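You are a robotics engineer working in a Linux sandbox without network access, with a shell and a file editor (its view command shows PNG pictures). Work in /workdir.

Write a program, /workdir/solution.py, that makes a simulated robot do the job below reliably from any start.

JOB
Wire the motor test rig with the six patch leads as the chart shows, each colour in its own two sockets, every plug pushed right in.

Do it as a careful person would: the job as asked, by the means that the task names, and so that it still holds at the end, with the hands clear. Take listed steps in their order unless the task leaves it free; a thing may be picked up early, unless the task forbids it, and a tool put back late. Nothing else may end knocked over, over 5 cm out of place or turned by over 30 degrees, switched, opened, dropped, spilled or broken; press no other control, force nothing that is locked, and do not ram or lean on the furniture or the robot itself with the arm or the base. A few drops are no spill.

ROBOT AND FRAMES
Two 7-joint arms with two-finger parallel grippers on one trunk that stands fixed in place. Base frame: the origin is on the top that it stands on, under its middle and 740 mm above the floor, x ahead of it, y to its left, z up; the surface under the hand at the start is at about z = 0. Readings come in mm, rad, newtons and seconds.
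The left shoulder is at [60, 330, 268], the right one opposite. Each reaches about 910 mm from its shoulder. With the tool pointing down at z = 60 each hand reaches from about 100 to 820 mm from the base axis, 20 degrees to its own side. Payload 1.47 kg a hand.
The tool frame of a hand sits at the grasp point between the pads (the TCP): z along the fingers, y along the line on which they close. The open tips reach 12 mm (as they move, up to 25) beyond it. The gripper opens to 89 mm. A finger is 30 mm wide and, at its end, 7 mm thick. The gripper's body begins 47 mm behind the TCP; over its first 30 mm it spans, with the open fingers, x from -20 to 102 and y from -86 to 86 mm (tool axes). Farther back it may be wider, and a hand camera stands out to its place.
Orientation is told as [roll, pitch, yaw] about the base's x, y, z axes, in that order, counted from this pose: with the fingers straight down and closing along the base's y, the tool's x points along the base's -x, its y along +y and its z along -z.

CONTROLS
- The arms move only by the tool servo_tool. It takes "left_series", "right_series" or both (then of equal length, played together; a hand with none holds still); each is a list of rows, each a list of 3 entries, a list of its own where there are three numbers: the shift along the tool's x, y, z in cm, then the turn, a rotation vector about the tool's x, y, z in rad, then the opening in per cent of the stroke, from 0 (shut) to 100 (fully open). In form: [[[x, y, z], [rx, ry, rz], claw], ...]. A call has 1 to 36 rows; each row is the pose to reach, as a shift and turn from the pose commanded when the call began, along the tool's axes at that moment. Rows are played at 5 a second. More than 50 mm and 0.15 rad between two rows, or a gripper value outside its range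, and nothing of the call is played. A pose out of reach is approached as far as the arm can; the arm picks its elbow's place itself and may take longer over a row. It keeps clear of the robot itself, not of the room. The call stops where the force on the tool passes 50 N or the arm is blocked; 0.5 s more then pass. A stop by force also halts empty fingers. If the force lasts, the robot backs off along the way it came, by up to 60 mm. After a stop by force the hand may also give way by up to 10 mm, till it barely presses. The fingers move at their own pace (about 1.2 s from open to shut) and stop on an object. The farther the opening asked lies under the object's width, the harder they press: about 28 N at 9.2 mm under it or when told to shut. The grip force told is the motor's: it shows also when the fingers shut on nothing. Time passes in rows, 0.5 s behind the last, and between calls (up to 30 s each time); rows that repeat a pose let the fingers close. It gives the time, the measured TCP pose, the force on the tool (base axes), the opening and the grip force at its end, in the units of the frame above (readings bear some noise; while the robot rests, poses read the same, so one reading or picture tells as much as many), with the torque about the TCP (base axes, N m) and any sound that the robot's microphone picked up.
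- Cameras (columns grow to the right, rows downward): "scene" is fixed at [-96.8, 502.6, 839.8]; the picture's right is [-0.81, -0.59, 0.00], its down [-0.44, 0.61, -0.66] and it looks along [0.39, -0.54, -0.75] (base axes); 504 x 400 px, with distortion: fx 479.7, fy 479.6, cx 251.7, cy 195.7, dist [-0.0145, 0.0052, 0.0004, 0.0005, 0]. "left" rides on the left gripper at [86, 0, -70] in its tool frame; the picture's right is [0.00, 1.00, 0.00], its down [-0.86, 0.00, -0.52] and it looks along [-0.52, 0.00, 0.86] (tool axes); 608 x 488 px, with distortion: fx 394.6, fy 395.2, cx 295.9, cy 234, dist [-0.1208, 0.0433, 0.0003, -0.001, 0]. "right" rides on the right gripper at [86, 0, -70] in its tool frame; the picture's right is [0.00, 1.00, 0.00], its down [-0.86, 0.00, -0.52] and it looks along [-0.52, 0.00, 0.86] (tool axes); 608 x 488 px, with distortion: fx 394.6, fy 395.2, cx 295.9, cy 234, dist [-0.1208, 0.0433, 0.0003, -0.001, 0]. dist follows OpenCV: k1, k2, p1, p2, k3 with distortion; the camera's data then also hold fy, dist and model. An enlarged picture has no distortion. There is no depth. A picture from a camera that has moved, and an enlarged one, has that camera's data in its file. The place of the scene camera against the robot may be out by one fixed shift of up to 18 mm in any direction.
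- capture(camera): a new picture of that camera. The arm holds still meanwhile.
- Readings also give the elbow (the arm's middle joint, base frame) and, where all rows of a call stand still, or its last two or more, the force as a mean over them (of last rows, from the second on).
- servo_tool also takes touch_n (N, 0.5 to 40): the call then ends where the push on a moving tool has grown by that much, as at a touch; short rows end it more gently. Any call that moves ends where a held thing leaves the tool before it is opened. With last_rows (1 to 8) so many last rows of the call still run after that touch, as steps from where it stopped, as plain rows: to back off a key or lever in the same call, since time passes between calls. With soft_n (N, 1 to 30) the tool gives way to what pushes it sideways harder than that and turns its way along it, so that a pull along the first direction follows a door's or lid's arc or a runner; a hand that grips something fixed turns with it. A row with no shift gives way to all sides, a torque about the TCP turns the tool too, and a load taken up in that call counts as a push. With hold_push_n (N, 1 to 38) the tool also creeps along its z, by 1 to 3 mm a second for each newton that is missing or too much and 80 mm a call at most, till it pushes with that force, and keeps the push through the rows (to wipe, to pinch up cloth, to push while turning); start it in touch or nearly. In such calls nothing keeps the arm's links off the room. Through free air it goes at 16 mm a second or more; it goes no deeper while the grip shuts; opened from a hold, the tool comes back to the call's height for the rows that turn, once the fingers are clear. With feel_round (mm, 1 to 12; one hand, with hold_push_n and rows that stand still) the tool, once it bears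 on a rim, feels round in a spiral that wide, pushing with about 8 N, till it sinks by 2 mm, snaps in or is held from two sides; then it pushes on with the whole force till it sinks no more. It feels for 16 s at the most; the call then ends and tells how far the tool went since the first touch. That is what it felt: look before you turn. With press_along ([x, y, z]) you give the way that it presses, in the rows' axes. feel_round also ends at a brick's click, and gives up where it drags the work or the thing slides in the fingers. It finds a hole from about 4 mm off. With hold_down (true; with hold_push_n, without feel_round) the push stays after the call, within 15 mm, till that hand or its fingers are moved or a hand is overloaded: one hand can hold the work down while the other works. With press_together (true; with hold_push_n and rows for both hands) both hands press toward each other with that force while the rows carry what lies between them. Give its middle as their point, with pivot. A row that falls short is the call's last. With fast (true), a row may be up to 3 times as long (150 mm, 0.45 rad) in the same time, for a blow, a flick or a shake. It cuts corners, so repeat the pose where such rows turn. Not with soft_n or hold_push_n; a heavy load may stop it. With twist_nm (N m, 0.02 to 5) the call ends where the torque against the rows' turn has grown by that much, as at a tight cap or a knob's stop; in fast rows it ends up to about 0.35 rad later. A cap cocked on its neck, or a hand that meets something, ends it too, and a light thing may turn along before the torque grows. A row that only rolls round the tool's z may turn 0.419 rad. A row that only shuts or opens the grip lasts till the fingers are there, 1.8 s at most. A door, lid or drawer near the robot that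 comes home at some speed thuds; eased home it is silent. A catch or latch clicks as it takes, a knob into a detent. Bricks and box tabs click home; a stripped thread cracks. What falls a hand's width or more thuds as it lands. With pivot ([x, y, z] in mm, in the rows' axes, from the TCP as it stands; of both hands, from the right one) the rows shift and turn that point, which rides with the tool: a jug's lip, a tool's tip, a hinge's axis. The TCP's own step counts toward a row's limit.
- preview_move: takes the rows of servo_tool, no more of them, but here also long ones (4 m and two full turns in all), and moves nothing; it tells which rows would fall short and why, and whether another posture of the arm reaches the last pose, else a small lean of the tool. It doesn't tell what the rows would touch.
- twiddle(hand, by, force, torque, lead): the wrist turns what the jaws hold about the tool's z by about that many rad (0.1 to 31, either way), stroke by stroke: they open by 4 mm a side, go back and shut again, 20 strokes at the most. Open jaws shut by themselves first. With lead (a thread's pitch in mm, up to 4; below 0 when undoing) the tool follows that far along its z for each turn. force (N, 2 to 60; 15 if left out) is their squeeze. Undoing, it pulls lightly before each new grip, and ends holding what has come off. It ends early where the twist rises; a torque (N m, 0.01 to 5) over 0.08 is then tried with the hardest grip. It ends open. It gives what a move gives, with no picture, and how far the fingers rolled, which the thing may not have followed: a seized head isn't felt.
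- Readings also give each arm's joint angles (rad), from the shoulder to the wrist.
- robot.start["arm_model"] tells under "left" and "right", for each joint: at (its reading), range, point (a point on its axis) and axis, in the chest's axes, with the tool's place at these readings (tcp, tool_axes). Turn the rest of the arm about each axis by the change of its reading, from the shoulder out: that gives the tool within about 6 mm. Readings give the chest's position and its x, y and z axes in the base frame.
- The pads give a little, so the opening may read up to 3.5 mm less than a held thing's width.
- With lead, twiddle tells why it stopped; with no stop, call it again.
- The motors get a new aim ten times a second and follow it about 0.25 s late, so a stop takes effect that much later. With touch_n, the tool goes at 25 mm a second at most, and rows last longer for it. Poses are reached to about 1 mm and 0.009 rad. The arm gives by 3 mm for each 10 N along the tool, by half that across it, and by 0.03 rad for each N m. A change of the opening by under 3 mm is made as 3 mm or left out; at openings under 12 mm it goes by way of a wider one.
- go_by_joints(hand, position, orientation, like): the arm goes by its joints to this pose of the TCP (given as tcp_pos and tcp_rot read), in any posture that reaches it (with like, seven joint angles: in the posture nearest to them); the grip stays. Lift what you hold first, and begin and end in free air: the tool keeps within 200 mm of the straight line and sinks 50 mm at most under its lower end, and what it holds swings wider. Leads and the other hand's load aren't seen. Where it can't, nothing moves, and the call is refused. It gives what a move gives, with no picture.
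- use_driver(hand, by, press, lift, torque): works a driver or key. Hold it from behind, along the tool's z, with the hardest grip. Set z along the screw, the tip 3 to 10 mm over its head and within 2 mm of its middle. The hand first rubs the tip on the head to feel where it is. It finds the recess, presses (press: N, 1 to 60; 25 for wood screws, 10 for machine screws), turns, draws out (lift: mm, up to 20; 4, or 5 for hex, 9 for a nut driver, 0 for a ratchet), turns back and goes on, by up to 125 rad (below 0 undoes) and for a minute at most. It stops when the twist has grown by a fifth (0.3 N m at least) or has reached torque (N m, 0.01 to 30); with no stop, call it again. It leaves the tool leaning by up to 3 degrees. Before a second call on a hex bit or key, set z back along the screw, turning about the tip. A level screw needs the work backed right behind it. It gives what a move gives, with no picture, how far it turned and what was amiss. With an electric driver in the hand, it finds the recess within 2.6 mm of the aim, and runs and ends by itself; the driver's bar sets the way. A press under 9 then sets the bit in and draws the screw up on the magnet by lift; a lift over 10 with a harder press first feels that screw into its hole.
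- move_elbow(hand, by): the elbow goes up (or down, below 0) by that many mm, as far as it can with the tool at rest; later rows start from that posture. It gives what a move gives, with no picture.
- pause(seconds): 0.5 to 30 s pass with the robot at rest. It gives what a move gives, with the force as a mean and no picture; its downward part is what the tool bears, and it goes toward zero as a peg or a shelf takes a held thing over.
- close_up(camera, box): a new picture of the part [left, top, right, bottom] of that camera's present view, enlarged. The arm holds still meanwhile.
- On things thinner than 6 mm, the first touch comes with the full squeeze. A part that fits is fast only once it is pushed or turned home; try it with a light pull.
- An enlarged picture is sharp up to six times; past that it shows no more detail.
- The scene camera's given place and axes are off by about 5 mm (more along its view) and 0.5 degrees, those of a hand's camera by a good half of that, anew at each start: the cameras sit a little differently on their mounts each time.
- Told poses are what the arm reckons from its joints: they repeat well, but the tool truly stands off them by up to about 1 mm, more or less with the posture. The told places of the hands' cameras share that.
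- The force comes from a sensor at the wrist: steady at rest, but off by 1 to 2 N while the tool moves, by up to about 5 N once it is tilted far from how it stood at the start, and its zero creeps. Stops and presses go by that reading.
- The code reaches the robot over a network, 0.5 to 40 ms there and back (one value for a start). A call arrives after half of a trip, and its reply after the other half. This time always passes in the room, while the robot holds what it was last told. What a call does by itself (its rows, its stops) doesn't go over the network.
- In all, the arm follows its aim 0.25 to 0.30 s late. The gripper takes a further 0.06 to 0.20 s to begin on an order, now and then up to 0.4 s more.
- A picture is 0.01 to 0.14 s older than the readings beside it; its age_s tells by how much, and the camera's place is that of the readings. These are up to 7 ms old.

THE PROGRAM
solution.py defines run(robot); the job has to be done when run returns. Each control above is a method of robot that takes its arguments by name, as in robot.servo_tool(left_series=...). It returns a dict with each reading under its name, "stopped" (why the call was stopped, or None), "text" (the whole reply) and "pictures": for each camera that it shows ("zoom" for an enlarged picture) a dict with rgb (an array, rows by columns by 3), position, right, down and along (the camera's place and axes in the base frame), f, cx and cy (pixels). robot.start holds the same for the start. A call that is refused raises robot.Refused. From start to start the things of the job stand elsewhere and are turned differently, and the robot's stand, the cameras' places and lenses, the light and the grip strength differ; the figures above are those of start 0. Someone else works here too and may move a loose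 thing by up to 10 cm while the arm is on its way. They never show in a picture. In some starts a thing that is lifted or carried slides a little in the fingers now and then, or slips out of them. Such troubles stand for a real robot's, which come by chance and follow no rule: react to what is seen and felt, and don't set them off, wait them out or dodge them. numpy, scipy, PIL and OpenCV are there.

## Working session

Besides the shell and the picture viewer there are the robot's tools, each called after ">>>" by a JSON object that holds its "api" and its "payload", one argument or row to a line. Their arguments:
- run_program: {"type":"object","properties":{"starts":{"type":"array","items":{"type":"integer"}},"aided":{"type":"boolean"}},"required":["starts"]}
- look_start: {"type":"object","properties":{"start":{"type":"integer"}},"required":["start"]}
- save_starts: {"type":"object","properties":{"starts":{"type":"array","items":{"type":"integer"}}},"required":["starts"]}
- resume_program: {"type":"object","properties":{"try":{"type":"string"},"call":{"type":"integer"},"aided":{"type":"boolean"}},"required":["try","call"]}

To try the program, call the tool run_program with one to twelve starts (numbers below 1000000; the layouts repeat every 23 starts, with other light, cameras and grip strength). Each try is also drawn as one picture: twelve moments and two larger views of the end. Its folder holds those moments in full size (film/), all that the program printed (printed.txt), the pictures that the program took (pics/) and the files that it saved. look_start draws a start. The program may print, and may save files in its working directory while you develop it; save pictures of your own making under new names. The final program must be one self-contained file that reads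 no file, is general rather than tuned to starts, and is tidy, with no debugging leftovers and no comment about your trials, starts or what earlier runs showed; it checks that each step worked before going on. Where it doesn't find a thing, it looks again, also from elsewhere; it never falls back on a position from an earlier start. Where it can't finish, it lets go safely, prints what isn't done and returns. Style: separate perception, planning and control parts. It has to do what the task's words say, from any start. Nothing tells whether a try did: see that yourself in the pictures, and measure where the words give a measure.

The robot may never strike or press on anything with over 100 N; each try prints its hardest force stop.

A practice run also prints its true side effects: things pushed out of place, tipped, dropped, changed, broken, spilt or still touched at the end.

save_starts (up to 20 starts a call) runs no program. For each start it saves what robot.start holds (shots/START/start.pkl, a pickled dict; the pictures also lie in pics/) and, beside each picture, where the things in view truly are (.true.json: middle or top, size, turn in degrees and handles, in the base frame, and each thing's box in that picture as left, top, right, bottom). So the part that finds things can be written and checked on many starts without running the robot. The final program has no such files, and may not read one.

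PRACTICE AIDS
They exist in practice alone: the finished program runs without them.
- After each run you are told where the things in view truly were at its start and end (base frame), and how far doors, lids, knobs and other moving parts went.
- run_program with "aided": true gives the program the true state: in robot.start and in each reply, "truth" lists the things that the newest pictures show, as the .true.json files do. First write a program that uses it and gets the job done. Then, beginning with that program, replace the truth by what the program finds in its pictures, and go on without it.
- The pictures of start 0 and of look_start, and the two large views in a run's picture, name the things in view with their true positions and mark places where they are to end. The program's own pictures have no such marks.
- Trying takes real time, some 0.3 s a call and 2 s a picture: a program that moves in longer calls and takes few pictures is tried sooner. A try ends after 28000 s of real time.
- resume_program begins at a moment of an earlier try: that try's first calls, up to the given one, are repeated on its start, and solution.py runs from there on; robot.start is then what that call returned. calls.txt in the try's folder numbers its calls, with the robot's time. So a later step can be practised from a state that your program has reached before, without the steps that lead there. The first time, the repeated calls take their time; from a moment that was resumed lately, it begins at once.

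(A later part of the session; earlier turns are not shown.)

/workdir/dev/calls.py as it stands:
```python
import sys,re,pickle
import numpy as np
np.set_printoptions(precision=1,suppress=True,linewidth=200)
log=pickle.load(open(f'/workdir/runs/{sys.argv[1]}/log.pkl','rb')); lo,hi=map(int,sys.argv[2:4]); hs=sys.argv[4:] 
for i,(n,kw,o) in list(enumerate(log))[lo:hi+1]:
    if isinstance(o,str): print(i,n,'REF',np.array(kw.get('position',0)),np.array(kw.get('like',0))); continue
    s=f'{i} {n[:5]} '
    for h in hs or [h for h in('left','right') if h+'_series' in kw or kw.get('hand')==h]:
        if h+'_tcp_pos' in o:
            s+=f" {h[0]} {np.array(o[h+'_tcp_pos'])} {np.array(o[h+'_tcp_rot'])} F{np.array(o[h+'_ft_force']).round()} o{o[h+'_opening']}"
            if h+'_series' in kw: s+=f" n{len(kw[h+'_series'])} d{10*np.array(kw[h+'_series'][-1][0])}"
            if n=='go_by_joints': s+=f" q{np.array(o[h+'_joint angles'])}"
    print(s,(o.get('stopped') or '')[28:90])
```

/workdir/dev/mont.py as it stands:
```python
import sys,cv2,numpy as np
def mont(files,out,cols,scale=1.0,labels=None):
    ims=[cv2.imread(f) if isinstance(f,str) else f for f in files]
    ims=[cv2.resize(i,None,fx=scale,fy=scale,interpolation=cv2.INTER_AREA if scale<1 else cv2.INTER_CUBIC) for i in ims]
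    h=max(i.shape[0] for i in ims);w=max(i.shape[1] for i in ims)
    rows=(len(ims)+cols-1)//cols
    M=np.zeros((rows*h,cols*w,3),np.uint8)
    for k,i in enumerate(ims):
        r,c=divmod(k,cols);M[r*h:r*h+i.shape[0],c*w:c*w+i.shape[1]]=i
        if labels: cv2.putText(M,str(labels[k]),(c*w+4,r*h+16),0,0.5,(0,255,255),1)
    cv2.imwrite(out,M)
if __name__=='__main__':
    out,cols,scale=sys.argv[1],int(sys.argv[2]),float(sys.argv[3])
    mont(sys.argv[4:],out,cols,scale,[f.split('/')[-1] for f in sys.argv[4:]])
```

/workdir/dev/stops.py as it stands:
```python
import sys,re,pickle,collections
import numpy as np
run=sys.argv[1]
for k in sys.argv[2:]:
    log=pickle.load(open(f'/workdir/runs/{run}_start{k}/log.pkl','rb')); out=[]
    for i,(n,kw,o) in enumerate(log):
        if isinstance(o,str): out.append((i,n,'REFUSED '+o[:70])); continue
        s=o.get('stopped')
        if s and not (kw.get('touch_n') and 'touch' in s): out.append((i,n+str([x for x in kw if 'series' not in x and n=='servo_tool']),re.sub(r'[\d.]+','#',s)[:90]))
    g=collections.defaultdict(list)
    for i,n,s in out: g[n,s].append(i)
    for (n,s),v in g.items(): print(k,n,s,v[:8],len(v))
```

>>> {"api": "run_program", "payload": {
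  "starts": [47,49,50,51,55,56,57,60,61,64,66,62],
  "aided": true
}}

```text
start 47: the program ran to its end; ended at 2439 s after 1514 calls; force stops 3, the hardest at 50 N; side effects: none; picture: runs/038_start47/film.png
truly, at the start (base frame, mm): red patch lead middle [268.0, 319.0, 24.0]; red banana plug middle [176.0, 317.0, 9.0], turned 74.0 degrees; red banana plug middle [369.0, 315.0, 26.0], turned 179.0 degrees; black patch lead middle [424.0, 253.0, 22.0]; black banana plug middle [327.0, 254.0, 25.0], turned 55.0 degrees; black banana plug middle [513.0, 263.0, 9.0], turned -89.0 degrees; white patch lead middle [330.0, 285.0, 24.0]; white banana plug middle [230.0, 289.0, 24.0], turned 0.0 degrees; white banana plug middle [430.0, 289.0, 24.0], turned 180.0 degrees; yellow patch lead middle [330.0, -323.0, 24.0]; yellow banana plug middle [230.0, -319.0, 24.0], turned -1.0 degrees; yellow banana plug middle [430.0, -319.0, 24.0], turned 180.0 degrees; blue patch lead middle [324.0, -358.0, 26.0]; blue banana plug middle [297.0, -317.0, 26.0], turned -90.0 degrees; blue banana plug middle [346.0, -294.0, 26.0], turned -89.0 degrees; green patch lead middle [423.0, -384.0, 30.0]
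truly, at the end (base frame, mm): red patch lead middle [376.0, 77.0, 51.0]; red banana plug middle [350.0, 135.0, 46.0], turned -120.0 degrees; red banana plug middle [383.0, 39.0, 46.0], turned 38.0 degrees; black patch lead middle [266.0, 71.0, 55.0]; black banana plug middle [247.0, 41.0, 46.0], turned 105.0 degrees; black banana plug middle [303.0, 135.0, 46.0], turned -74.0 degrees; white patch lead middle [212.0, 54.0, 52.0]; white banana plug middle [244.0, -15.0, 46.0], turned 176.0 degrees; white banana plug middle [249.0, 137.0, 46.0], turned -147.0 degrees; yellow patch lead middle [317.0, -15.0, 51.0]; yellow banana plug middle [299.0, 33.0, 46.0], turned -75.0 degrees; yellow banana plug middle [376.0, -67.0, 46.0], turned 180.0 degrees; blue patch lead middle [235.0, -90.0, 47.0]; blue banana plug middle [294.0, -68.0, 46.0], turned -166.0 degrees; blue banana plug middle [250.0, -166.0, 46.0], turned 118.0 degrees; green patch lead middle [273.0, -122.0, 59.0]
END 12 checked 12 sim 2439 real 4105 cpu 482

start 49: the program ran to its end; ended at 4533 s after 2623 calls; force stops 3, the hardest at 50 N; side effects: none; picture: runs/038_start49/film.png
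truly, at the start (base frame, mm): red patch lead middle [330.0, 279.0, 24.0]; red banana plug middle [230.0, 283.0, 24.0], turned 0.0 degrees; red banana plug middle [430.0, 283.0, 24.0], turned 180.0 degrees; black patch lead middle [390.0, 198.0, 19.0]; black banana plug middle [315.0, 212.0, 26.0], turned 85.0 degrees; black banana plug middle [475.0, 162.0, 6.0], turned 145.0 degrees; white patch lead middle [268.0, 225.0, 29.0]; white banana plug middle [180.0, 235.0, 10.0], turned 102.0 degrees; white banana plug middle [368.0, 217.0, 27.0], turned 177.0 degrees; yellow patch lead middle [253.0, -355.0, 24.0]; yellow banana plug middle [161.0, -328.0, 8.0], turned -68.0 degrees; yellow banana plug middle [351.0, -348.0, 26.0], turned -163.0 degrees; blue patch lead middle [297.0, -365.0, 27.0]; blue banana plug middle [247.0, -395.0, 26.0], turned -150.0 degrees; blue banana plug middle [347.0, -335.0, 35.0], turned 7.0 degrees; green patch lead middle [436.0, -401.0, 21.0]
truly, at the end (base frame, mm): red patch lead middle [412.0, 35.0, 49.0]; red banana plug middle [384.0, -12.0, 46.0], turned 15.0 degrees; red banana plug middle [354.0, 86.0, 46.0], turned -60.0 degrees; black patch lead middle [282.0, 43.0, 66.0]; black banana plug middle [246.0, -9.0, 46.0], turned 116.0 degrees; black banana plug middle [305.0, 86.0, 46.0], turned -46.0 degrees; white patch lead middle [247.0, 9.0, 62.0]; white banana plug middle [250.0, 86.0, 46.0], turned -124.0 degrees; white banana plug middle [245.0, -62.0, 46.0], turned 133.0 degrees; yellow patch lead middle [336.0, -89.0, 49.0]; yellow banana plug middle [286.0, -150.0, 48.0], turned 25.0 degrees; yellow banana plug middle [312.0, -54.0, 47.0], turned 32.0 degrees; blue patch lead middle [303.0, -164.0, 54.0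]; blue banana plug middle [300.0, -121.0, 51.0], turned -59.0 degrees; blue banana plug middle [288.0, -224.0, 52.0], turned 7.0 degrees; green patch lead middle [304.0, -162.0, 45.0]
END 8 checked 0 sim 4533 real 8255 cpu 1176

start 50: the program ran to its end; ended at 2455 s after 1517 calls; force stops 1, the hardest at 50 N; side effects: none; picture: runs/038_start50/film.png
truly, at the start (base frame, mm): red patch lead middle [432.0, 353.0, 16.0]; red banana plug middle [335.0, 374.0, 7.0], turned -7.0 degrees; red banana plug middle [494.0, 322.0, 6.0], turned 38.0 degrees; black patch lead middle [445.0, 250.0, 24.0]; black banana plug middle [345.0, 236.0, 26.0], turned 10.0 degrees; black banana plug middle [529.0, 246.0, 9.0], turned 112.0 degrees; white patch lead middle [578.0, 350.0, 10.0]; white banana plug middle [488.0, 306.0, 20.0], turned 24.0 degrees; white banana plug middle [664.0, 392.0, 7.0], turned -142.0 degrees; yellow patch lead middle [403.0, -309.0, 23.0]; yellow banana plug middle [313.0, -311.0, 26.0], turned -30.0 degrees; yellow banana plug middle [484.0, -300.0, 6.0], turned 157.0 degrees; blue patch lead middle [431.0, -249.0, 5.0]; blue banana plug middle [334.0, -259.0, 24.0], turned 6.0 degrees; blue banana plug middle [504.0, -258.0, 5.0], turned 63.0 degrees; green patch lead middle [389.0, -382.0, 17.0]
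truly, at the end (base frame, mm): red patch lead middle [385.0, 95.0, 53.0]; red banana plug middle [356.0, 138.0, 46.0], turned -18.0 degrees; red banana plug middle [379.0, 41.0, 46.0], turned 101.0 degrees; black patch lead middle [267.0, 91.0, 48.0]; black banana plug middle [299.0, 136.0, 46.0], turned -134.0 degrees; black banana plug middle [247.0, 41.0, 46.0], turned 106.0 degrees; white patch lead middle [246.0, 60.0, 47.0]; white banana plug middle [245.0, -12.0, 46.0], turned 137.0 degrees; white banana plug middle [249.0, 137.0, 46.0], turned -148.0 degrees; yellow patch lead middle [366.0, 13.0, 58.0]; yellow banana plug middle [380.0, -63.0, 46.0], turned 83.0 degrees; yellow banana plug middle [302.0, 38.0, 46.0], turned 12.0 degrees; blue patch lead middle [246.0, -121.0, 53.0]; blue banana plug middle [297.0, -71.0, 46.0], turned -105.0 degrees; blue banana plug middle [248.0, -168.0, 46.0], turned 161.0 degrees; green patch lead middle [289.0, -132.0, 50.0]
END 12 checked 12 sim 2455 real 3971 cpu 443

start 51: the program ran to its end; ended at 1626 s after 1054 calls; force stops 0; side effects: none; picture: runs/038_start51/film.png
truly, at the start (base frame, mm): red patch lead middle [239.0, 348.0, 20.0]; red banana plug middle [162.0, 324.0, 10.0], turned 79.0 degrees; red banana plug middle [336.0, 370.0, 7.0], turned -169.0 degrees; black patch lead middle [226.0, 236.0, 21.0]; black banana plug middle [131.0, 214.0, 6.0], turned 46.0 degrees; black banana plug middle [324.0, 258.0, 27.0], turned -168.0 degrees; white patch lead middle [330.0, 285.0, 24.0]; white banana plug middle [230.0, 289.0, 24.0], turned 0.0 degrees; white banana plug middle [430.0, 289.0, 24.0], turned 180.0 degrees; yellow patch lead middle [231.0, -319.0,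 28.0]; yellow banana plug middle [158.0, -314.0, 9.0], turned -141.0 degrees; yellow banana plug middle [331.0, -317.0, 27.0], turned -176.0 degrees; blue patch lead middle [341.0, -302.0, 24.0]; blue banana plug middle [302.0, -319.0, 26.0], turned -27.0 degrees; blue banana plug middle [351.0, -283.0, 26.0], turned 114.0 degrees; green patch lead middle [398.0, -348.0, 24.0]
truly, at the end (base frame, mm): red patch lead middle [338.0, 81.0, 54.0]; red banana plug middle [376.0, 36.0, 46.0], turned -171.0 degrees; red banana plug middle [348.0, 138.0, 46.0], turned -165.0 degrees; black patch lead middle [249.0, 89.0, 51.0]; black banana plug middle [302.0, 135.0, 46.0], turned -86.0 degrees; black banana plug middle [244.0, 38.0, 46.0], turned 161.0 degrees; white patch lead middle [288.0, 50.0, 51.0]; white banana plug middle [252.0, -15.0, 46.0], turned 4.0 degrees; white banana plug middle [254.0, 136.0, 46.0], turned -61.0 degrees; yellow patch lead middle [341.0, -24.0, 56.0]; yellow banana plug middle [383.0, -64.0, 46.0], turned 44.0 degrees; yellow banana plug middle [297.0, 33.0, 46.0], turned -105.0 degrees; blue patch lead middle [244.0, -131.0, 53.0]; blue banana plug middle [294.0, -68.0, 46.0], turned -169.0 degrees; blue banana plug middle [248.0, -169.0, 46.0], turned -178.0 degrees; green patch lead middle [290.0, -110.0, 47.0]
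END 12 checked 12 sim 1626 real 2783 cpu 320

start 55: the program ran to its end; ended at 1982 s after 1286 calls; force stops 1, the hardest at 50 N; side effects: none; picture: runs/038_start55/film.png
truly, at the start (base frame, mm): red patch lead middle [309.0, 290.0, 26.0]; red banana plug middle [208.0, 289.0, 24.0], turned 15.0 degrees; red banana plug middle [409.0, 286.0, 38.0], turned 178.0 degrees; black patch lead middle [412.0, 177.0, 18.0]; black banana plug middle [315.0, 203.0, 26.0], turned -18.0 degrees; black banana plug middle [482.0, 153.0, 6.0], turned 56.0 degrees; white patch lead middle [426.0, 211.0, 21.0]; white banana plug middle [334.0, 243.0, 26.0], turned -29.0 degrees; white banana plug middle [499.0, 221.0, 13.0], turned -75.0 degrees; yellow patch lead middle [387.0, -382.0, 24.0]; yellow banana plug middle [306.0, -365.0, 32.0], turned -72.0 degrees; yellow banana plug middle [483.0, -364.0, 8.0], turned -174.0 degrees; blue patch lead middle [347.0, -384.0, 31.0]; blue banana plug middle [298.0, -370.0, 26.0], turned -69.0 degrees; blue banana plug middle [345.0, -343.0, 26.0], turned -92.0 degrees; green patch lead middle [330.0, -417.0, 24.0]
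truly, at the end (base frame, mm): red patch lead middle [418.0, 45.0, 54.0]; red banana plug middle [383.0, -11.0, 46.0], turned 31.0 degrees; red banana plug middle [356.0, 88.0, 46.0], turned -15.0 degrees; black patch lead middle [268.0, 28.0, 56.0]; black banana plug middle [303.0, 85.0, 46.0], turned -72.0 degrees; black banana plug middle [245.0, -11.0, 46.0], turned 141.0 degrees; white patch lead middle [257.0, 10.0, 49.0]; white banana plug middle [255.0, 87.0, 46.0], turned -28.0 degrees; white banana plug middle [252.0, -64.0, 46.0], turned 15.0 degrees; yellow patch lead middle [370.0, -37.0, 51.0]; yellow banana plug middle [383.0, -115.0, 46.0], turned 33.0 degrees; yellow banana plug middle [301.0, -10.0, 46.0], turned 44.0 degrees; blue patch lead middle [260.0, -146.0, 47.0]; blue banana plug middle [295.0, -120.0, 46.0], turned -132.0 degrees; blue banana plug middle [251.0, -215.0, 46.0], turned 103.0 degrees; green patch lead middle [262.0, -162.0, 51.0]
END 12 checked 12 sim 1982 real 3280 cpu 356

start 56: the program ran to its end; ended at 2019 s after 1225 calls; force stops 0; side effects: none; picture: runs/038_start56/film.png
truly, at the start (base frame, mm): red patch lead middle [406.0, 243.0, 18.0]; red banana plug middle [305.0, 238.0, 26.0], turned 1.0 degrees; red banana plug middle [475.0, 233.0, 5.0], turned 55.0 degrees; black patch lead middle [321.0, 126.0, 18.0]; black banana plug middle [258.0, 161.0, 26.0], turned -141.0 degrees; black banana plug middle [420.0, 109.0, 6.0], turned -166.0 degrees; white patch lead middle [226.0, 162.0, 29.0]; white banana plug middle [145.0, 169.0, 18.0], turned -95.0 degrees; white banana plug middle [326.0, 174.0, 27.0], turned -173.0 degrees; yellow patch lead middle [365.0, -396.0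, 23.0]; yellow banana plug middle [280.0, -449.0, 26.0], turned 32.0 degrees; yellow banana plug middle [430.0, -367.0, 6.0], turned 96.0 degrees; blue patch lead middle [298.0, -411.0, 34.0]; blue banana plug middle [206.0, -404.0, 26.0], turned 19.0 degrees; blue banana plug middle [380.0, -440.0, 29.0], turned -108.0 degrees; green patch lead middle [339.0, -471.0, 27.0]
truly, at the end (base frame, mm): red patch lead middle [325.0, -2.0, 49.0]; red banana plug middle [306.0, 40.0, 46.0], turned 15.0 degrees; red banana plug middle [333.0, -61.0, 46.0], turned 30.0 degrees; black patch lead middle [219.0, -27.0, 50.0]; black banana plug middle [195.0, -60.0, 46.0], turned 128.0 degrees; black banana plug middle [255.0, 36.0, 46.0], turned -38.0 degrees; white patch lead middle [189.0, -46.0, 54.0]; white banana plug middle [196.0, -112.0, 46.0], turned 117.0 degrees; white banana plug middle [204.0, 36.0, 46.0], turned -58.0 degrees; yellow patch lead middle [297.0, -106.0, 54.0]; yellow banana plug middle [333.0, -164.0, 46.0], turned 46.0 degrees; yellow banana plug middle [249.0, -67.0, 46.0], turned -76.0 degrees; blue patch lead middle [230.0, -219.0, 56.0]; blue banana plug middle [201.0, -265.0, 46.0], turned 101.0 degrees; blue banana plug middle [245.0, -170.0, 46.0], turned -133.0 degrees; green patch lead middle [225.0, -209.0, 58.0]
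END 12 checked 12 sim 2019 real 3329 cpu 394

start 57: the program ran to its end; ended at 1733 s after 1094 calls; force stops 0; side effects: none; picture: runs/038_start57/film.png
truly, at the start (base frame, mm): red patch lead middle [366.0, 209.0, 23.0]; red banana plug middle [302.0, 190.0, 26.0], turned -32.0 degrees; red banana plug middle [355.0, 223.0, 26.0], turned 79.0 degrees; black patch lead middle [403.0, 115.0, 24.0]; black banana plug middle [310.0, 149.0, 25.0], turned -28.0 degrees; black banana plug middle [472.0, 87.0, 10.0], turned 11.0 degrees; white patch lead middle [240.0, 173.0, 24.0]; white banana plug middle [150.0, 191.0, 14.0], turned -32.0 degrees; white banana plug middle [339.0, 168.0, 26.0], turned 179.0 degrees; yellow patch lead middle [330.0, -423.0, 24.0]; yellow banana plug middle [230.0, -419.0, 24.0], turned 0.0 degrees; yellow banana plug middle [430.0, -419.0, 24.0], turned 180.0 degrees; blue patch lead middle [306.0, -416.0, 27.0]; blue banana plug middle [300.0, -408.0, 27.0], turned 131.0 degrees; blue banana plug middle [344.0, -388.0, 26.0], turned -143.0 degrees; green patch lead middle [258.0, -460.0, 25.0]
truly, at the end (base frame, mm): red patch lead middle [366.0, 1.0, 68.0]; red banana plug middle [376.0, -62.0, 46.0], turned 156.0 degrees; red banana plug middle [356.0, 39.0, 46.0], turned 0.0 degrees; black patch lead middle [298.0, -9.0, 48.0]; black banana plug middle [305.0, 36.0, 46.0], turned -42.0 degrees; black banana plug middle [252.0, -63.0, 46.0], turned -1.0 degrees; white patch lead middle [250.0, -44.0, 50.0]; white banana plug middle [252.0, -116.0, 46.0], turned -14.0 degrees; white banana plug middle [249.0, 37.0, 46.0], turned -152.0 degrees; yellow patch lead middle [364.0, -79.0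, 54.0]; yellow banana plug middle [381.0, -163.0, 46.0], turned 76.0 degrees; yellow banana plug middle [301.0, -60.0, 46.0], turned 43.0 degrees; blue patch lead middle [271.0, -232.0, 45.0]; blue banana plug middle [300.0, -171.0, 46.0], turned -61.0 degrees; blue banana plug middle [251.0, -266.0, 46.0], turned 110.0 degrees; green patch lead middle [249.0, -247.0, 52.0]
END 12 checked 12 sim 1732 real 2880 cpu 314

start 60: the program ran to its end; ended at 2962 s after 1881 calls; force stops 1, the hardest at 50 N; side effects: none; picture: runs/038_start60/film.png
truly, at the start (base frame, mm): red patch lead middle [306.0, 3.0, 31.0]; red banana plug middle [297.0, 4.0, 32.0], turned 160.0 degrees; red banana plug middle [337.0, 33.0, 26.0], turned -150.0 degrees; black patch lead middle [218.0, -88.0, 3.0]; black banana plug middle [128.0, -92.0, 12.0], turned 49.0 degrees; black banana plug middle [317.0, -84.0, 15.0], turned -171.0 degrees; white patch lead middle [330.0, -15.0, 24.0]; white banana plug middle [230.0, -11.0, 24.0], turned 0.0 degrees; white banana plug middle [430.0, -11.0, 24.0], turned 180.0 degrees; yellow patch lead middle [330.0, -623.0, 24.0]; yellow banana plug middle [230.0, -619.0, 24.0], turned 0.0 degrees; yellow banana plug middle [430.0, -619.0, 24.0], turned 180.0 degrees; blue patch lead middle [122.0, -599.0, 11.0]; blue banana plug middle [44.0, -614.0, 10.0], turned -146.0 degrees; blue banana plug middle [218.0, -588.0, 25.0], turned -171.0 degrees; green patch lead middle [226.0, -669.0, 21.0]
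truly, at the end (base frame, mm): red patch lead middle [404.0, -213.0, 55.0]; red banana plug middle [356.0, -161.0, 46.0], turned -5.0 degrees; red banana plug middle [384.0, -262.0, 46.0], turned 17.0 degrees; black patch lead middle [281.0, -215.0, 46.0]; black banana plug middle [251.0, -265.0, 46.0], turned -29.0 degrees; black banana plug middle [303.0, -165.0, 46.0], turned -76.0 degrees; white patch lead middle [287.0, -227.0, 54.0]; white banana plug middle [250.0, -312.0, 46.0], turned 62.0 degrees; white banana plug middle [256.0, -161.0, 46.0], turned -4.0 degrees; yellow patch lead middle [347.0, -290.0, 55.0]; yellow banana plug middle [377.0, -365.0, 46.0], turned 149.0 degrees; yellow banana plug middle [301.0, -260.0, 46.0], turned 45.0 degrees; blue patch lead middle [271.0, -425.0, 64.0]; blue banana plug middle [255.0, -466.0, 46.0], turned 42.0 degrees; blue banana plug middle [295.0, -370.0, 46.0], turned -136.0 degrees; green patch lead middle [292.0, -411.0, 57.0]
END 12 checked 12 sim 2962 real 4822 cpu 544

start 61: the program ran to its end; ended at 2028 s after 1180 calls; force stops 0; side effects: none; picture: runs/038_start61/film.png
truly, at the start (base frame, mm): red patch lead middle [280.0, 79.0, 24.0]; red banana plug middle [180.0, 83.0, 24.0], turned 0.0 degrees; red banana plug middle [380.0, 83.0, 24.0], turned 180.0 degrees; black patch lead middle [221.0, -17.0, 26.0]; black banana plug middle [129.0, -25.0, 8.0], turned 73.0 degrees; black banana plug middle [322.0, -21.0, 26.0], turned 177.0 degrees; white patch lead middle [188.0, 27.0, 27.0]; white banana plug middle [89.0, 14.0, 6.0], turned 31.0 degrees; white banana plug middle [287.0, 38.0, 40.0], turned -171.0 degrees; yellow patch lead middle [215.0, -569.0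, 22.0]; yellow banana plug middle [314.0, -582.0, 26.0], turned 170.0 degrees; blue patch lead middle [222.0, -504.0, 27.0]; blue banana plug middle [321.0, -497.0, 19.0], turned -178.0 degrees; green patch lead middle [174.0, -583.0, 20.0]; green banana plug middle [274.0, -590.0, 27.0], turned 176.0 degrees; brass thumb nut middle [381.0, 199.0, 11.0], turned -90.0 degrees
truly, at the end (base frame, mm): red patch lead middle [331.0, -145.0, 67.0]; red banana plug middle [306.0, -111.0, 46.0], turned 0.0 degrees; red banana plug middle [332.0, -210.0, 46.0], turned 53.0 degrees; black patch lead middle [198.0, -156.0, 53.0]; black banana plug middle [250.0, -114.0, 46.0], turned -122.0 degrees; black banana plug middle [196.0, -210.0, 46.0], turned 117.0 degrees; white patch lead middle [195.0, -182.0, 60.0]; white banana plug middle [205.0, -113.0, 46.0], turned -29.0 degrees; white banana plug middle [195.0, -263.0, 46.0], turned 146.0 degrees; yellow patch lead middle [330.0, -246.0, 49.0]; yellow banana plug middle [251.0, -215.0, 46.0], turned -29.0 degrees; yellow banana plug middle [333.0, -314.0, 46.0], turned 41.0 degrees; blue patch lead middle [257.0, -379.0, 47.0]; blue banana plug middle [246.0, -320.0, 46.0], turned -123.0 degrees; blue banana plug middle [205.0, -416.0, 46.0], turned 45.0 degrees; green patch lead middle [242.0, -349.0, 72.0]
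END 12 checked 12 sim 2028 real 3719 cpu 468

start 64: the program ran to its end; ended at 1630 s after 1000 calls; force stops 1, the hardest at 50 N; side effects: none; picture: runs/038_start64/film.png
truly, at the start (base frame, mm): red patch lead middle [330.0, 129.0, 24.0]; red banana plug middle [230.0, 133.0, 24.0], turned 0.0 degrees; red banana plug middle [430.0, 133.0, 24.0], turned 180.0 degrees; black patch lead middle [330.0, 41.0, 24.0]; black banana plug middle [230.0, 45.0, 24.0], turned 0.0 degrees; black banana plug middle [430.0, 45.0, 24.0], turned 180.0 degrees; white patch lead middle [229.0, 97.0, 21.0]; white banana plug middle [131.0, 93.0, 6.0], turned 31.0 degrees; white banana plug middle [328.0, 107.0, 27.0], turned -173.0 degrees; yellow patch lead middle [213.0, -501.0, 30.0]; yellow banana plug middle [141.0, -512.0, 9.0], turned 178.0 degrees; yellow banana plug middle [312.0, -498.0, 27.0], turned 176.0 degrees; blue patch lead middle [220.0, -450.0, 7.0]; blue banana plug middle [125.0, -458.0, 7.0], turned 64.0 degrees; blue banana plug middle [320.0, -453.0, 21.0], turned 180.0 degrees; green patch lead middle [218.0, -584.0, 25.0]
truly, at the end (base frame, mm): red patch lead middle [372.0, -125.0, 69.0]; red banana plug middle [383.0, -161.0, 46.0], turned 30.0 degrees; red banana plug middle [350.0, -64.0, 46.0], turned -119.0 degrees; black patch lead middle [243.0, -101.0, 57.0]; black banana plug middle [245.0, -160.0, 46.0], turned 129.0 degrees; black banana plug middle [300.0, -64.0, 46.0], turned -120.0 degrees; white patch lead middle [241.0, -140.0, 53.0]; white banana plug middle [245.0, -213.0, 46.0], turned 151.0 degrees; white banana plug middle [255.0, -64.0, 46.0], turned -41.0 degrees; yellow patch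 lead middle [324.0, -234.0, 46.0]; yellow banana plug middle [298.0, -167.0, 46.0], turned -91.0 degrees; yellow banana plug middle [377.0, -269.0, 46.0], turned -144.0 degrees; blue patch lead middle [264.0, -332.0, 78.0]; blue banana plug middle [250.0, -366.0, 46.0], turned 121.0 degrees; blue banana plug middle [297.0, -271.0, 46.0], turned -106.0 degrees; green patch lead middle [296.0, -318.0, 52.0]
END 12 checked 12 sim 1630 real 2876 cpu 282

start 66: the program ran to its end; ended at 1682 s after 1045 calls; force stops 1, the hardest at 50 N; side effects: none; picture: runs/038_start66/film.png
truly, at the start (base frame, mm): red patch lead middle [222.0, 182.0, 23.0]; red banana plug middle [133.0, 160.0, 7.0], turned -1.0 degrees; red banana plug middle [319.0, 205.0, 22.0], turned -170.0 degrees; black patch lead middle [347.0, 76.0, 15.0]; black banana plug middle [266.0, 101.0, 25.0], turned -79.0 degrees; black banana plug middle [438.0, 94.0, 6.0], turned -98.0 degrees; white patch lead middle [198.0, 142.0, 23.0]; white banana plug middle [129.0, 119.0, 9.0], turned -140.0 degrees; white banana plug middle [296.0, 153.0, 26.0], turned 179.0 degrees; yellow patch lead middle [407.0, -438.0, 17.0]; yellow banana plug middle [327.0, -471.0, 28.0], turned 43.0 degrees; yellow banana plug middle [478.0, -471.0, 6.0], turned -165.0 degrees; blue patch lead middle [302.0, -495.0, 23.0]; blue banana plug middle [247.0, -468.0, 26.0], turned -79.0 degrees; blue banana plug middle [303.0, -444.0, 26.0], turned -15.0 degrees; green patch lead middle [286.0, -587.0, 4.0]
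truly, at the end (base frame, mm): red patch lead middle [343.0, -48.0, 57.0]; red banana plug middle [305.0, -9.0, 46.0], turned 26.0 degrees; red banana plug middle [334.0, -112.0, 46.0], turned 17.0 degrees; black patch lead middle [203.0, -58.0, 53.0]; black banana plug middle [251.0, -15.0, 46.0], turned -96.0 degrees; black banana plug middle [195.0, -110.0, 46.0], turned 131.0 degrees; white patch lead middle [187.0, -103.0, 51.0]; white banana plug middle [199.0, -14.0, 46.0], turned -133.0 degrees; white banana plug middle [195.0, -168.0, 46.0], turned -140.0 degrees; yellow patch lead middle [311.0, -150.0, 69.0]; yellow banana plug middle [333.0, -214.0, 46.0], turned 45.0 degrees; yellow banana plug middle [252.0, -113.0, 46.0], turned -1.0 degrees; blue patch lead middle [275.0, -276.0, 52.0]; blue banana plug middle [252.0, -218.0, 46.0], turned -16.0 degrees; blue banana plug middle [206.0, -319.0, 46.0], turned 3.0 degrees; green patch lead middle [235.0, -251.0, 58.0]
END 12 checked 12 sim 1682 real 3004 cpu 340

start 62: the program ran to its end; ended at 2326 s after 1449 calls; force stops 0; side effects: none; picture: runs/038_start62/film.png
truly, at the start (base frame, mm): red patch lead middle [285.0, 43.0, 33.0]; red banana plug middle [251.0, 48.0, 25.0], turned -149.0 degrees; red banana plug middle [305.0, 68.0, 26.0], turned 26.0 degrees; black patch lead middle [352.0, -15.0, 27.0]; black banana plug middle [253.0, -10.0, 26.0], turned -7.0 degrees; black banana plug middle [425.0, 7.0, 6.0], turned -83.0 degrees; white patch lead middle [365.0, 45.0, 25.0]; white banana plug middle [265.0, 44.0, 33.0], turned -4.0 degrees; white banana plug middle [440.0, 48.0, 10.0], turned 49.0 degrees; yellow patch lead middle [280.0, -573.0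, 24.0]; yellow banana plug middle [180.0, -569.0, 24.0], turned 0.0 degrees; yellow banana plug middle [380.0, -569.0, 24.0], turned 180.0 degrees; blue patch lead middle [294.0, -555.0, 26.0]; blue banana plug middle [210.0, -596.0, 26.0], turned 21.0 degrees; blue banana plug middle [308.0, -540.0, 28.0], turned 66.0 degrees; green patch lead middle [194.0, -622.0, 21.0]
truly, at the end (base frame, mm): red patch lead middle [310.0, -144.0, 55.0]; red banana plug middle [305.0, -108.0, 46.0], turned 47.0 degrees; red banana plug middle [332.0, -210.0, 46.0], turned 58.0 degrees; black patch lead middle [240.0, -154.0, 48.0]; black banana plug middle [202.0, -215.0, 46.0], turned -23.0 degrees; black banana plug middle [248.0, -110.0, 46.0], turned 165.0 degrees; white patch lead middle [198.0, -202.0, 48.0]; white banana plug middle [205.0, -114.0, 46.0], turned -44.0 degrees; white banana plug middle [194.0, -266.0, 46.0], turned -160.0 degrees; yellow patch lead middle [322.0, -231.0, 53.0]; yellow banana plug middle [332.0, -314.0, 46.0], turned 62.0 degrees; yellow banana plug middle [251.0, -211.0, 46.0], turned 29.0 degrees; blue patch lead middle [239.0, -353.0, 56.0]; blue banana plug middle [205.0, -416.0, 46.0], turned 46.0 degrees; blue banana plug middle [249.0, -321.0, 46.0], turned -72.0 degrees; green patch lead middle [222.0, -358.0, 57.0]
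END 12 checked 12 sim 2326 real 4158 cpu 491
```

```bash
cd /workdir; python3 dev/stops.py 038 2>&1 | cut -c1-220 | head -30; cat runs/038_start*/dbg.txt | grep Setback | sed -E 's/[0-9]+(\.[0-9]+)?/N/g; s/(red|black|white|yellow|blue|green|left|right)/X/g' | sort | uniq -c | sort -rn
```

```text
     15 Setback: the pin didn't go into the socket
     12 Setback: no plug is to be seen on the hanging X lead
     11 Setback: the X hand fell N mm and N rad short: None
      9 Setback: the X plug is not home in OUT A
      8 Setback: the X plug is not home in GROUND
      7 Setback: the X arm has no way to get there
      6 Setback: the X plug doesn't hang where it should
      4 Setback: the X arm has no way to the plug
      3 Setback: the X hand fell N mm and N rad short: stopped in row N (X hand): the held thing X the tool; the commanded pose is now the measuX one
      3 Setback: the X hand can't turn the lead
      3 Setback: something stops the fingers N mm too high
      2 Setback: there is no plug in PLUS
      2 Setback: there is no plug in OUT
      2 Setback: the fingers shut to N mm
      2 Setback: the X plug is not home in PLUS
      2 Setback: no way to take the hanging X plug
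      2 Setback: no way to press the plug in OUT B
      1 Setback: there is no plug in OUT A
      1 Setback: there is no plug in N V
      1 Setback: the lead slipped out of the fingers
      1 Setback: the X plug is not home in N V
      1 Setback: the X plug is not home in IN
      1 Setback: the X hand fell N mm and N rad short: stopped in row N (X hand): the arm was blocked (forearm on something outside); the commanded pose is now the measuX one
      1 Setback: the X arm has no room to go on
```

```bash
cd /workdir; python3 dev/show.py 038_start49 | cut -c1-250 | head -95
```

```text
57/88s calib [329 -65 -0.] 0.23 [9, 10, 6, 6, 10, 10, 9, 10, 10, 12, 6, 8, 11, 11]
90/199s search red -107,349 .72 106,348 .68 | black -10,273 .73 149,230 .53 | white 41,277 .75 -144,300 .70 | yellow -164,-257 .78 27,-290 .63 | blue -82,-323 .79 14,-273 .74 | green 5,-358 .82 207,-343 .66 [yellow>black, black>yellow, black>blue, bl
99/214s measure red d001 [104 347 29] t0 b0 s0.73; g0.; lift red left plug 0.7 ; sh 11
122/256s hanging red [-11 -22 -155] d003 t85 b85 s0.58; catch 0.4  slant 20 [-0.9 0. -0.3]; nearer [0.9 -0.4 -0.4] 1 d004 t85 b85 s0.74; sh 11; descent 2.2 16 1; dep 9.0; stood 13; IN red IN; press 0.1; SEATED IN 1
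167/339s Setback: the right arm has no way to get there; inspect 2.7 [3.0 -0.2] d005 t5 b-5 s0.52; dep 0.7; feel 10 [-0.96 0.63] [0.8 0.2 1.5]; stood 10; IN red +12 V; press 0.2; SEATED +12 V 2
229/420s search yellow -164,-257 .75 29,-295 .55 | blue -82,-324 .80 15,-279 .75 | green 5,-359 .84 207,-347 .71 [blue>yellow, yellow>blue]
240/437s measure green d006 [203 -343 15] t170 b8 s0.73; g-
249/447s measure green d007 [5.4 -359 25] t91 b-7 s0.79; g2.62; lift green right plug 4.4 ; sh 12
272/485s hanging green [-5. 20 -149] d009 t84 b84 s0.60; catch 0.8  slant 0 [-1. 0. -0.]; nearer [-0.6 2.3 -0.7] 1 d010 t84 b83 s0.76; sh 12; descent 2.4 16 6; dep 9.1; stood 13; IN green OUT B; press 0.2; SEATED OUT B 3; inspect 1.4 [-2.6 0.2] d011 
336/602s Setback: the pin didn't go into the socket; inspect 1.3 [10 -3.7] d012 t17 b2 s0.74; dep 6.5; stood 11; IN green MINUS; press -0.1; SEATED MINUS 4
378/648s search yellow -164,-258 .80 26,-293 .59 | blue -82,-323 .77 15,-273 .62 [blue>yellow]
388/661s measure blue d013 [-82 -323 28] t75 b-2 s0.80; g-
397/672s measure blue d014 [13 -274 38] t44 b1 s0.79; g1.02; lift blue right plug 2.2 ; sh 12
421/713s hanging blue [23 -3. -110] d016 t68 b-66 s0.56; slow plan_catch 9; catch 5.1  slant 0 [0.7 0.7 0.]; nearer [1.4 0.5 0.7] 1 d017 t68 b-66 s0.27
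429/746s Setback: the blue plug doesn't hang where it should
450/775s hanging blue [18 -12 -113] d018 t74 b-66 s0.53; slow plan_catch 13; catch 3.7  slant 20 [-0.9 -0. -0.3]; nearer [1.2 -1.1 0.7] 1 d019 t73 b-66 s0.35; sh 12; descent 2.1 16 4
460/814s Setback: the left hand fell 6 mm and 0.01 rad short: None; descent 2.2 16 1
466/830s Setback: the left hand fell 6 mm and 0.01 rad short: None; descent 2.3 16 1
468/838s Setback: the left hand fell 5 mm and 0.01 rad short: None; descent 2.2 16 1
474/852s Setback: the left hand fell 5 mm and 0.00 rad short: None; descent 2.3 16 1; dep 2.2; feel 7.6 [-3.37 -2.71] [-0.7 0.7 1.6]; stood 8.2
491/884s Setback: the pin didn't go into the socket
516/923s hanging blue [6. 24 -118] d020 t22 b-7 s0.44; slow plan_catch 18; catch 17  slant 62 [-0.4 -0.2 -0.8]; nearer [-1.2 -6.4 -1.2] 2 d021 t20 b-8 s0.24
525/971s Setback: the blue plug doesn't hang where it should
549/1006s hanging blue [13 15 -116] d022 t45 b-45 s0.45; slow plan_catch 13; catch 4.9  slant 45 [-0.6 0.2 -0.6]; nearer [-0.4 -0.1 -0.2] 1 d023 t45 b-45 s0.34
559/1053s Setback: the blue plug doesn't hang where it should
580/1082s hanging blue [8. 25 -119] d024 t19 b-15 s0.37
580/1082s Setback: no plug is to be seen on the hanging blue lead
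599/1124s hanging blue [13 -18 -117] d025 t45 b-39 s0.40
599/1124s Setback: no plug is to be seen on the hanging blue lead
618/1164s hanging blue [9. 20 -123] d026 t20 b0 s0.40
618/1164s Setback: no plug is to be seen on the hanging blue lead
643/1208s search yellow []
704/1268s search yellow -53,305 .68 24,226 .67 []
713/1277s measure yellow d027 [-53 304 24] t91 b3 s0.76; g7.35
724/1294s measure yellow d028 [26 225 4.6] t91 b48 s0.72; g-; lift yellow left pinch 4.5 ; sh 3.9
747/1356s hanging yellow [1. 26 -106] d030 t59 b57 s0.40
747/1356s Setback: no plug is to be seen on the hanging yellow lead
765/1391s hanging yellow [11 -12 -116] d031 t60 b60 s0.43; catch 0.4  slant 20 [0.9 -0. 0.3]; nearer [-3.8 -1.3 -1.8] 3 d032 t61 b61 s0.44; sh 12
798/1452s hanging yellow [-11 3. -141] d033 t102 b37 s0.34
798/1452s Setback: no plug is to be seen on the hanging yellow lead
818/1492s hanging yellow [8. 1. -137] d034 t103 b18 s0.35
818/1492s Setback: no plug is to be seen on the hanging yellow lead
837/1529s hanging yellow [-2. 2. -139] d035 t91 b58 s0.47; catch 0.8  slant 0 [1. -0. 0.]; nearer [0.3 3.0 0.5] 2 d036 t91 b60 s0.33
847/1561s Setback: the yellow plug doesn't hang where it should
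868/1589s hanging yellow [0. 5. -136] d037 t79 b64 s0.40
868/1589s Setback: no plug is to be seen on the hanging yellow lead
888/1626s hanging yellow [-2. -3. -140] d038 t95 b59 s0.45; catch 0.7  slant 0 [1. 0. 0.]; nearer [-0.8 3.6 -0.5] 2 d039 t95 b59 s0.48; sh 12; descent 0.8 10 1
898/1652s Setback: the left hand fell 6 mm and 0.01 rad short: None
927/1702s hanging yellow [-2. -1. -140] d040 t99 b41 s0.56; catch 2.0  slant 20 [-0.9 -0. -0.3]; nearer [-0. 6.3 0.7] 1 d041 t99 b42 s0.29
936/1730s Setback: the yellow plug doesn't hang where it should
961/1764s hanging yellow [-1. -5. -137] d042 t89 b57 s0.36
961/1764s Setback: no plug is to be seen on the hanging yellow lead
980/1806s hanging yellow [5. 6. -137] d043 t93 b62 s0.34
980/1806s Setback: no plug is to be seen on the hanging yellow lead
999/1845s hanging yellow [5. 6. -135] d044 t130 b-16 s0.28
999/1845s Setback: no plug is to be seen on the hanging yellow lead
1019/1885s search black -10,273 .72 150,230 .67 | white 41,276 .74 -145,300 .71 | blue [white>black, black>white]
1029/1907s measure black d045 [151 228 6.3] t90 b2 s0.68; g1.7; lift black left plug 2.6 ; sh 12
1051/1943s hanging black [12 -22 -130] d047 t20 b19 s0.71; slow plan_catch 10; catch 3.0  slant 55 [0.5 -0.2 0.7]; nearer [-2.3 3.5 -0.7] 1 d048 t21 b20 s0.69; sh 12; descent 2.3 12 2; dep 5.5; stood 9.8; IN black GROUND; press -0.2; SEATED GROUND 5;
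1144/2083s search white 43,289 .72 -146,299 .69 | blue []
1153/2100s measure white d050 [43 289 27] t88 b-2 s0.76; g2.43; lift white right plug 4.0 ; sh 12
1162/2121s Setback: the right hand fell 72 mm and 0.09 rad short: stopped in row 10 (right hand): the held thing left the tool; the commanded pose is now the measured one
1173/2138s search white 8,227 .81 -166,305 .74 | blue []
1182/2150s measure white d052 [9. 226 13] t122 b11 s0.76; g-
1192/2166s measure white d053 [-167 305 7.2] t89 b57 s0.76; g3.38; lift white left cable 5.8 ; sh 0.0
1198/2195s Setback: the fingers shut to 0.0 mm
1209/2205s search white 10,227 .80 -154,321 .66 | blue []
1220/2226s measure white d054 [-154 321 7.8] t85 b56 s0.76; g3.17
1231/2242s measure white d055 [9.6 226 13] t121 b13 s0.75; g-; lift white right pinch 5.4 ; sh 3.9
1255/2295s hanging white [26 -2. -133] d056 t42 b25 s0.61; catch 1.4  slant 35 [0.8 -0. 0.5]; nearer [-1.0 2.8 -0.7] 1 d057 t41 b25 s0.58; sh 12
1288/2351s hanging white [-0. 20 -128] d058 t95 b67 s0.67; catch 0.3  slant 20 [-0.9 0. -0.3]; nearer [0.6 0.0 -0.5] 2 d059 t95 b66 s0.66; sh 11; descent 1.1 16 1; dep 7.6; stood 11; IN white SPEED; press -0.3; SEATED SPEED 7; inspect 0.9 [-0.0 -1.9]
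1375/2471s search blue []
1426/2518s search blue -60,-228 .68 -22,-334 .56 []
1437/2534s measure blue d061 [-57 -229 15] t150 b23 s0.69; g-
1448/2550s measure blue d062 [-22 -335 28] t75 b25 s0.63; g4.65; lift blue right pinch 5.2 ; sh 12
1471/2599s hanging blue [-36 4. -135] d064 t99 b36 s0.72; catch 0.7  slant 0 [1. -0. 0.]; nearer [2. -2.6 1.4] 1 d065 t99 b35 s0.75; sh 12
1503/2651s hanging blue [8. 11 -125] d066 t29 b1 s0.65; catch 3.2  slant 62 [0.4 -0.5 0.7]; nearer [-1.0 -2.5 -1.4] 4 d067 t29 b-3 s0.55; sh 12; descent 2.5 6 1; dep 0.6; feel 11 [0.29 -0.17] [0.2 0.2 0.6]; stood 10; IN blue PLUS; press 1.4
1549/2722s Setback: the blue plug is not home in PLUS; inspect 2.7 [-1.0 1.5] d068 t1 b-1 s0.53; dep 1.3; feel 10 [0.2 -0.36] [-0.3 -0.4 0.6]; stood 10; IN blue OUT A; press -0.3; SEATED OUT A 9
1599/2786s standing blue d069 [-77 -154 53] t0 b0 s0.61; g0.62; lift blue right plug 2.8 ; sh 12; inspect 2.8 [-17 -6.8] d070 t28 b-24 s0.54; dep -3.5; feel 13 [-6.1 7.3] [0.3 0. -0.1]; stood 13; IN blue PLUS; press -4.8
1628/2854s Setback: there is no plug in PLUS
1637/2859s search blue -75,-171 .55 []
1646/2873s standing blue d071 [-32 -52 51] t1 b0 s0.69; g0.06; lift blue right plug 1.7 ; sh 12
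1667/2912s hanging blue [-1. 3. -134] d072 t47 b-2 s0.54; catch 0.6  slant 20 [0.9 0. 0.3]; nearer [-1.8 -0.2 -0.7] 1 d073 t46 b-2 s0.41; sh 12; descent 1.8 16 1
1678/2948s Setback: the left hand fell 4 mm and 0.01 rad short: None; descent 1.7 16 3
1684/2964s Setback: the left hand fell 4 mm and 0.01 rad short: None; descent 1.7 16 2
1686/2974s Setback: the left hand fell 4 mm and 0.02 rad short: None
1716/3028s hanging blue [5. -4. -133] d074 t45 b-15 s0.31
1716/3028s Setback: no plug is to be seen on the hanging blue lead
1738/3080s hanging blue [-12 8. -124] d075 t46 b-35 s0.32
1738/3080s Setback: no plug is to be seen on the hanging blue lead
1757/3125s hanging blue [1. -7. -136] d076 t44 b27 s0.46; catch 0.8  slant 20 [0.9 -0. 0.3]; nearer [-0.2 0.2 0.0] 2 d077 t45 b27 s0.62; sh 12; descent 1.6 16 1; dep -2.8; feel 3.0 [-3.21 -3.19] [3.6 -2. 7.1]; stood 3.2
1783/3201s Setback: the pin didn't go into the socket; descent 1.0 6 1; dep 1.9; feel 8.6 [-1.14 0.67] [1.3 -2. 10]; stood 9.6; IN blue PLUS; press -3.9
1804/3250s Setback: there is no plug in PLUS
1823/3276s hanging blue [18 -11 -100] d078 t56 b43 s0.69; slow plan_catch 7; catch 1.5  slant 20 [-0.9 -0. -0.3]; nearer [-0.2 -1.6 -0.3] 2 d079 t56 b43 s0.77; sh 11; descent 1.0 12 1; dep 4.6; stood 10; IN blue PLUS; press -0.5; SEATED PLUS 9
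```

```bash
cd /workdir; R=runs/038_start49; python3 dev/mont.py view/a.png 1 0.75 $R/d016_hanging.jpg $R/d018_hanging.jpg $R/d024_hanging.jpg $R/d033_hanging.jpg $R/d072_hanging.jpg; python3 dev/calls.py 038_start49 456 476 | cut -c1-260
```

```text
456 close  
457 servo  l [341.7 -70.8 295.7] [-1.8  1.3  0.8] F[-0. -0. -0.] o24.9 n5 d[-0.6 -0.1 80.6] 
458 close  
459 servo  l [384.5 -95.8 300.3] [-1.7  1.3  0.9] F[-0. -1.  0.] o24.9 n8 d[ 2.  -1.  49.8] 
460 servo  l [384.5 -95.8 300.3] [-1.7  1.3  0.9] F[-0. -0.  0.] o12.0 n1 d[0. 0. 0.] 
461 servo  l [384.4 -95.8 300.2] [-1.7  1.3  0.9] F[-0. -1.  0.] o12.0 n7 d[ 0. -0. -0.] r [ 421.6 -173.6  445.3] [-0.1 -0.4  2.5] F[ 1. -0.  0.] o11.5 n7 d[79.7 22.9 28.3] 
462 servo  l [362.2 -98.2 263.2] [-1.4  1.3  1.2] F[-0. -1.  0.] o12.0 n10 d[-31.1  22.5 -18.7] r [ 431.3 -231.   314.8] [-0.4 -0.7  2.8] F[ 1. -0.  0.] o11.5 n10 d[89.5 52.8 98.2] 
463 servo  l [ 326.3 -104.2  209.2] [0.1 0.9 2.8] F[-0. -1.  0.] o12.0 n8 d[-48.7  36.6 -25.3] r [ 394.3 -234.6  229.4] [-0.5 -0.8  2.8] F[ 1. -0.  0.] o11.5 n8 d[33.2 50.1 70.2] 
464 servo  l [ 296.3 -115.1  150. ] [0.  0.4 3.1] F[-0. -0.  0.] o12.0 n7 d[-61.7  20.2  17.9] r [ 358.2 -237.1  162.3] [-0.5 -0.8  2.8] F[ 1. -0.  0.] o11.5 n7 d[24.9 45.4 56.2] 
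465 servo  l [ 285.  -116.8  131.6] [ 0.   0.3 -3.1] F[-0. -0.  1.] o12.0 n2 d[-16.9   1.4  14. ] r [ 348.3 -238.1  141.8] [-0.5 -0.8  2.8] F[ 1. -0.  0.] o11.5 n2 d[ 8.2 13.  16. ] 
466 servo  l [ 287.3 -118.    94. ] [ 0.   0.4 -3.1] F[2. 0. 9.] o12.0 n3 d[-14.1  -0.3  40.2] 
467 servo  l [ 287.2 -118.    93.9] [ 0.   0.4 -3.1] F[ 1. -0.  8.] o12.0 n7 d[ 0.  0. -0.] r [ 345.2 -231.8  146.8] [-0.5 -0.8  2.8] F[ 1. -0. -0.] o11.5 n7 d[-7.1 -4.   2.1] 
468 servo  l [ 285.6 -116.2   96.2] [0.  0.4 3.1] F[-1. -1.  0.] o12.0 n7 d[ 2.3 -0.3 -7.1] r [ 349.9 -239.2  122. ] [-0.5 -0.8  2.8] F[ 1. -0. -0.] o11.5 n7 d[22.5 10.7  9.2] 
469 servo  l [ 285.8 -116.3   96.4] [0.  0.4 3.1] F[-0. -0.  0.] o12.0 n7 d[ 0.  0. -0.] r [ 348.7 -235.6  133.9] [-0.7 -0.7  3.1] F[ 1. -0. -0.] o11.5 n7 d[-9.9 -5.7 -4.4] 
470 servo  l [ 284.4 -116.6  102.6] [0.  0.4 3.1] F[-0. -0.  0.] o12.0 n7 d[ 2.1 -0.  -6.4] r [ 355.7 -241.7  111.3] [-0.8 -0.5 -3. ] F[ 1. -0. -0.] o11.5 n7 d[19.4 12.7  6.7] 
471 servo  l [ 285.4 -116.4  115.5] [0.  0.4 3.1] F[-1. -0. -0.] o12.0 n7 d[  5.3  -0.2 -11.6] r [ 357.5 -242.8  116.1] [-0.8 -0.5 -2.9] F[ 1. -0. -0.] o11.5 n7 d[-1.2 -2.3 -4.1] 
472 servo  l [ 285.6 -116.5  127.3] [ 0.   0.3 -3.1] F[-0. -0.  0.] o12.0 n7 d[  4.    0.2 -11.3] r [ 356.7 -242.5  127.7] [-0.8 -0.5 -2.9] F[ 1. -0. -0.] o11.5 n7 d[-6.  -7.5 -7.1] 
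473 servo  l [ 284.7 -116.1  130.5] [0.  0.4 3.1] F[-0. -1.  0.] o12.0 n2 d[ 0.9  0.1 -3.6] r [ 356.5 -243.5  131.7] [-0.8 -0.5 -2.9] F[ 1. -0. -0.] o11.5 n2 d[-1.7 -2.2 -2.6] 
474 servo  l [ 286.9 -117.7   93.3] [ 0.   0.4 -3.1] F[1. 1. 7.] o12.0 n3 d[-13.8   0.3  39.2] 
475 servo  l [ 287.  -117.9   93.2] [ 0.   0.4 -3.1] F[1. 0. 6.] o12.0 n7 d[ 0.  0. -0.] r [ 349.  -235.8  141.5] [-0.7 -0.6  3.1] F[ 1. -1.  0.] o11.5 n7 d[ -9.8 -10.5   2.8] 
476 servo  l [ 285.  -116.6   96.5] [ 0.   0.3 -3.1] F[-0. -0.  0.] o11.5 n7 d[ 2.2 -0.4 -7.3] r [ 349.3 -238.6  119.6] [-0.5 -0.8  2.9] F[ 1.  0. -0.] o11.5 n7 d[13.2 13.  10.9] 
```

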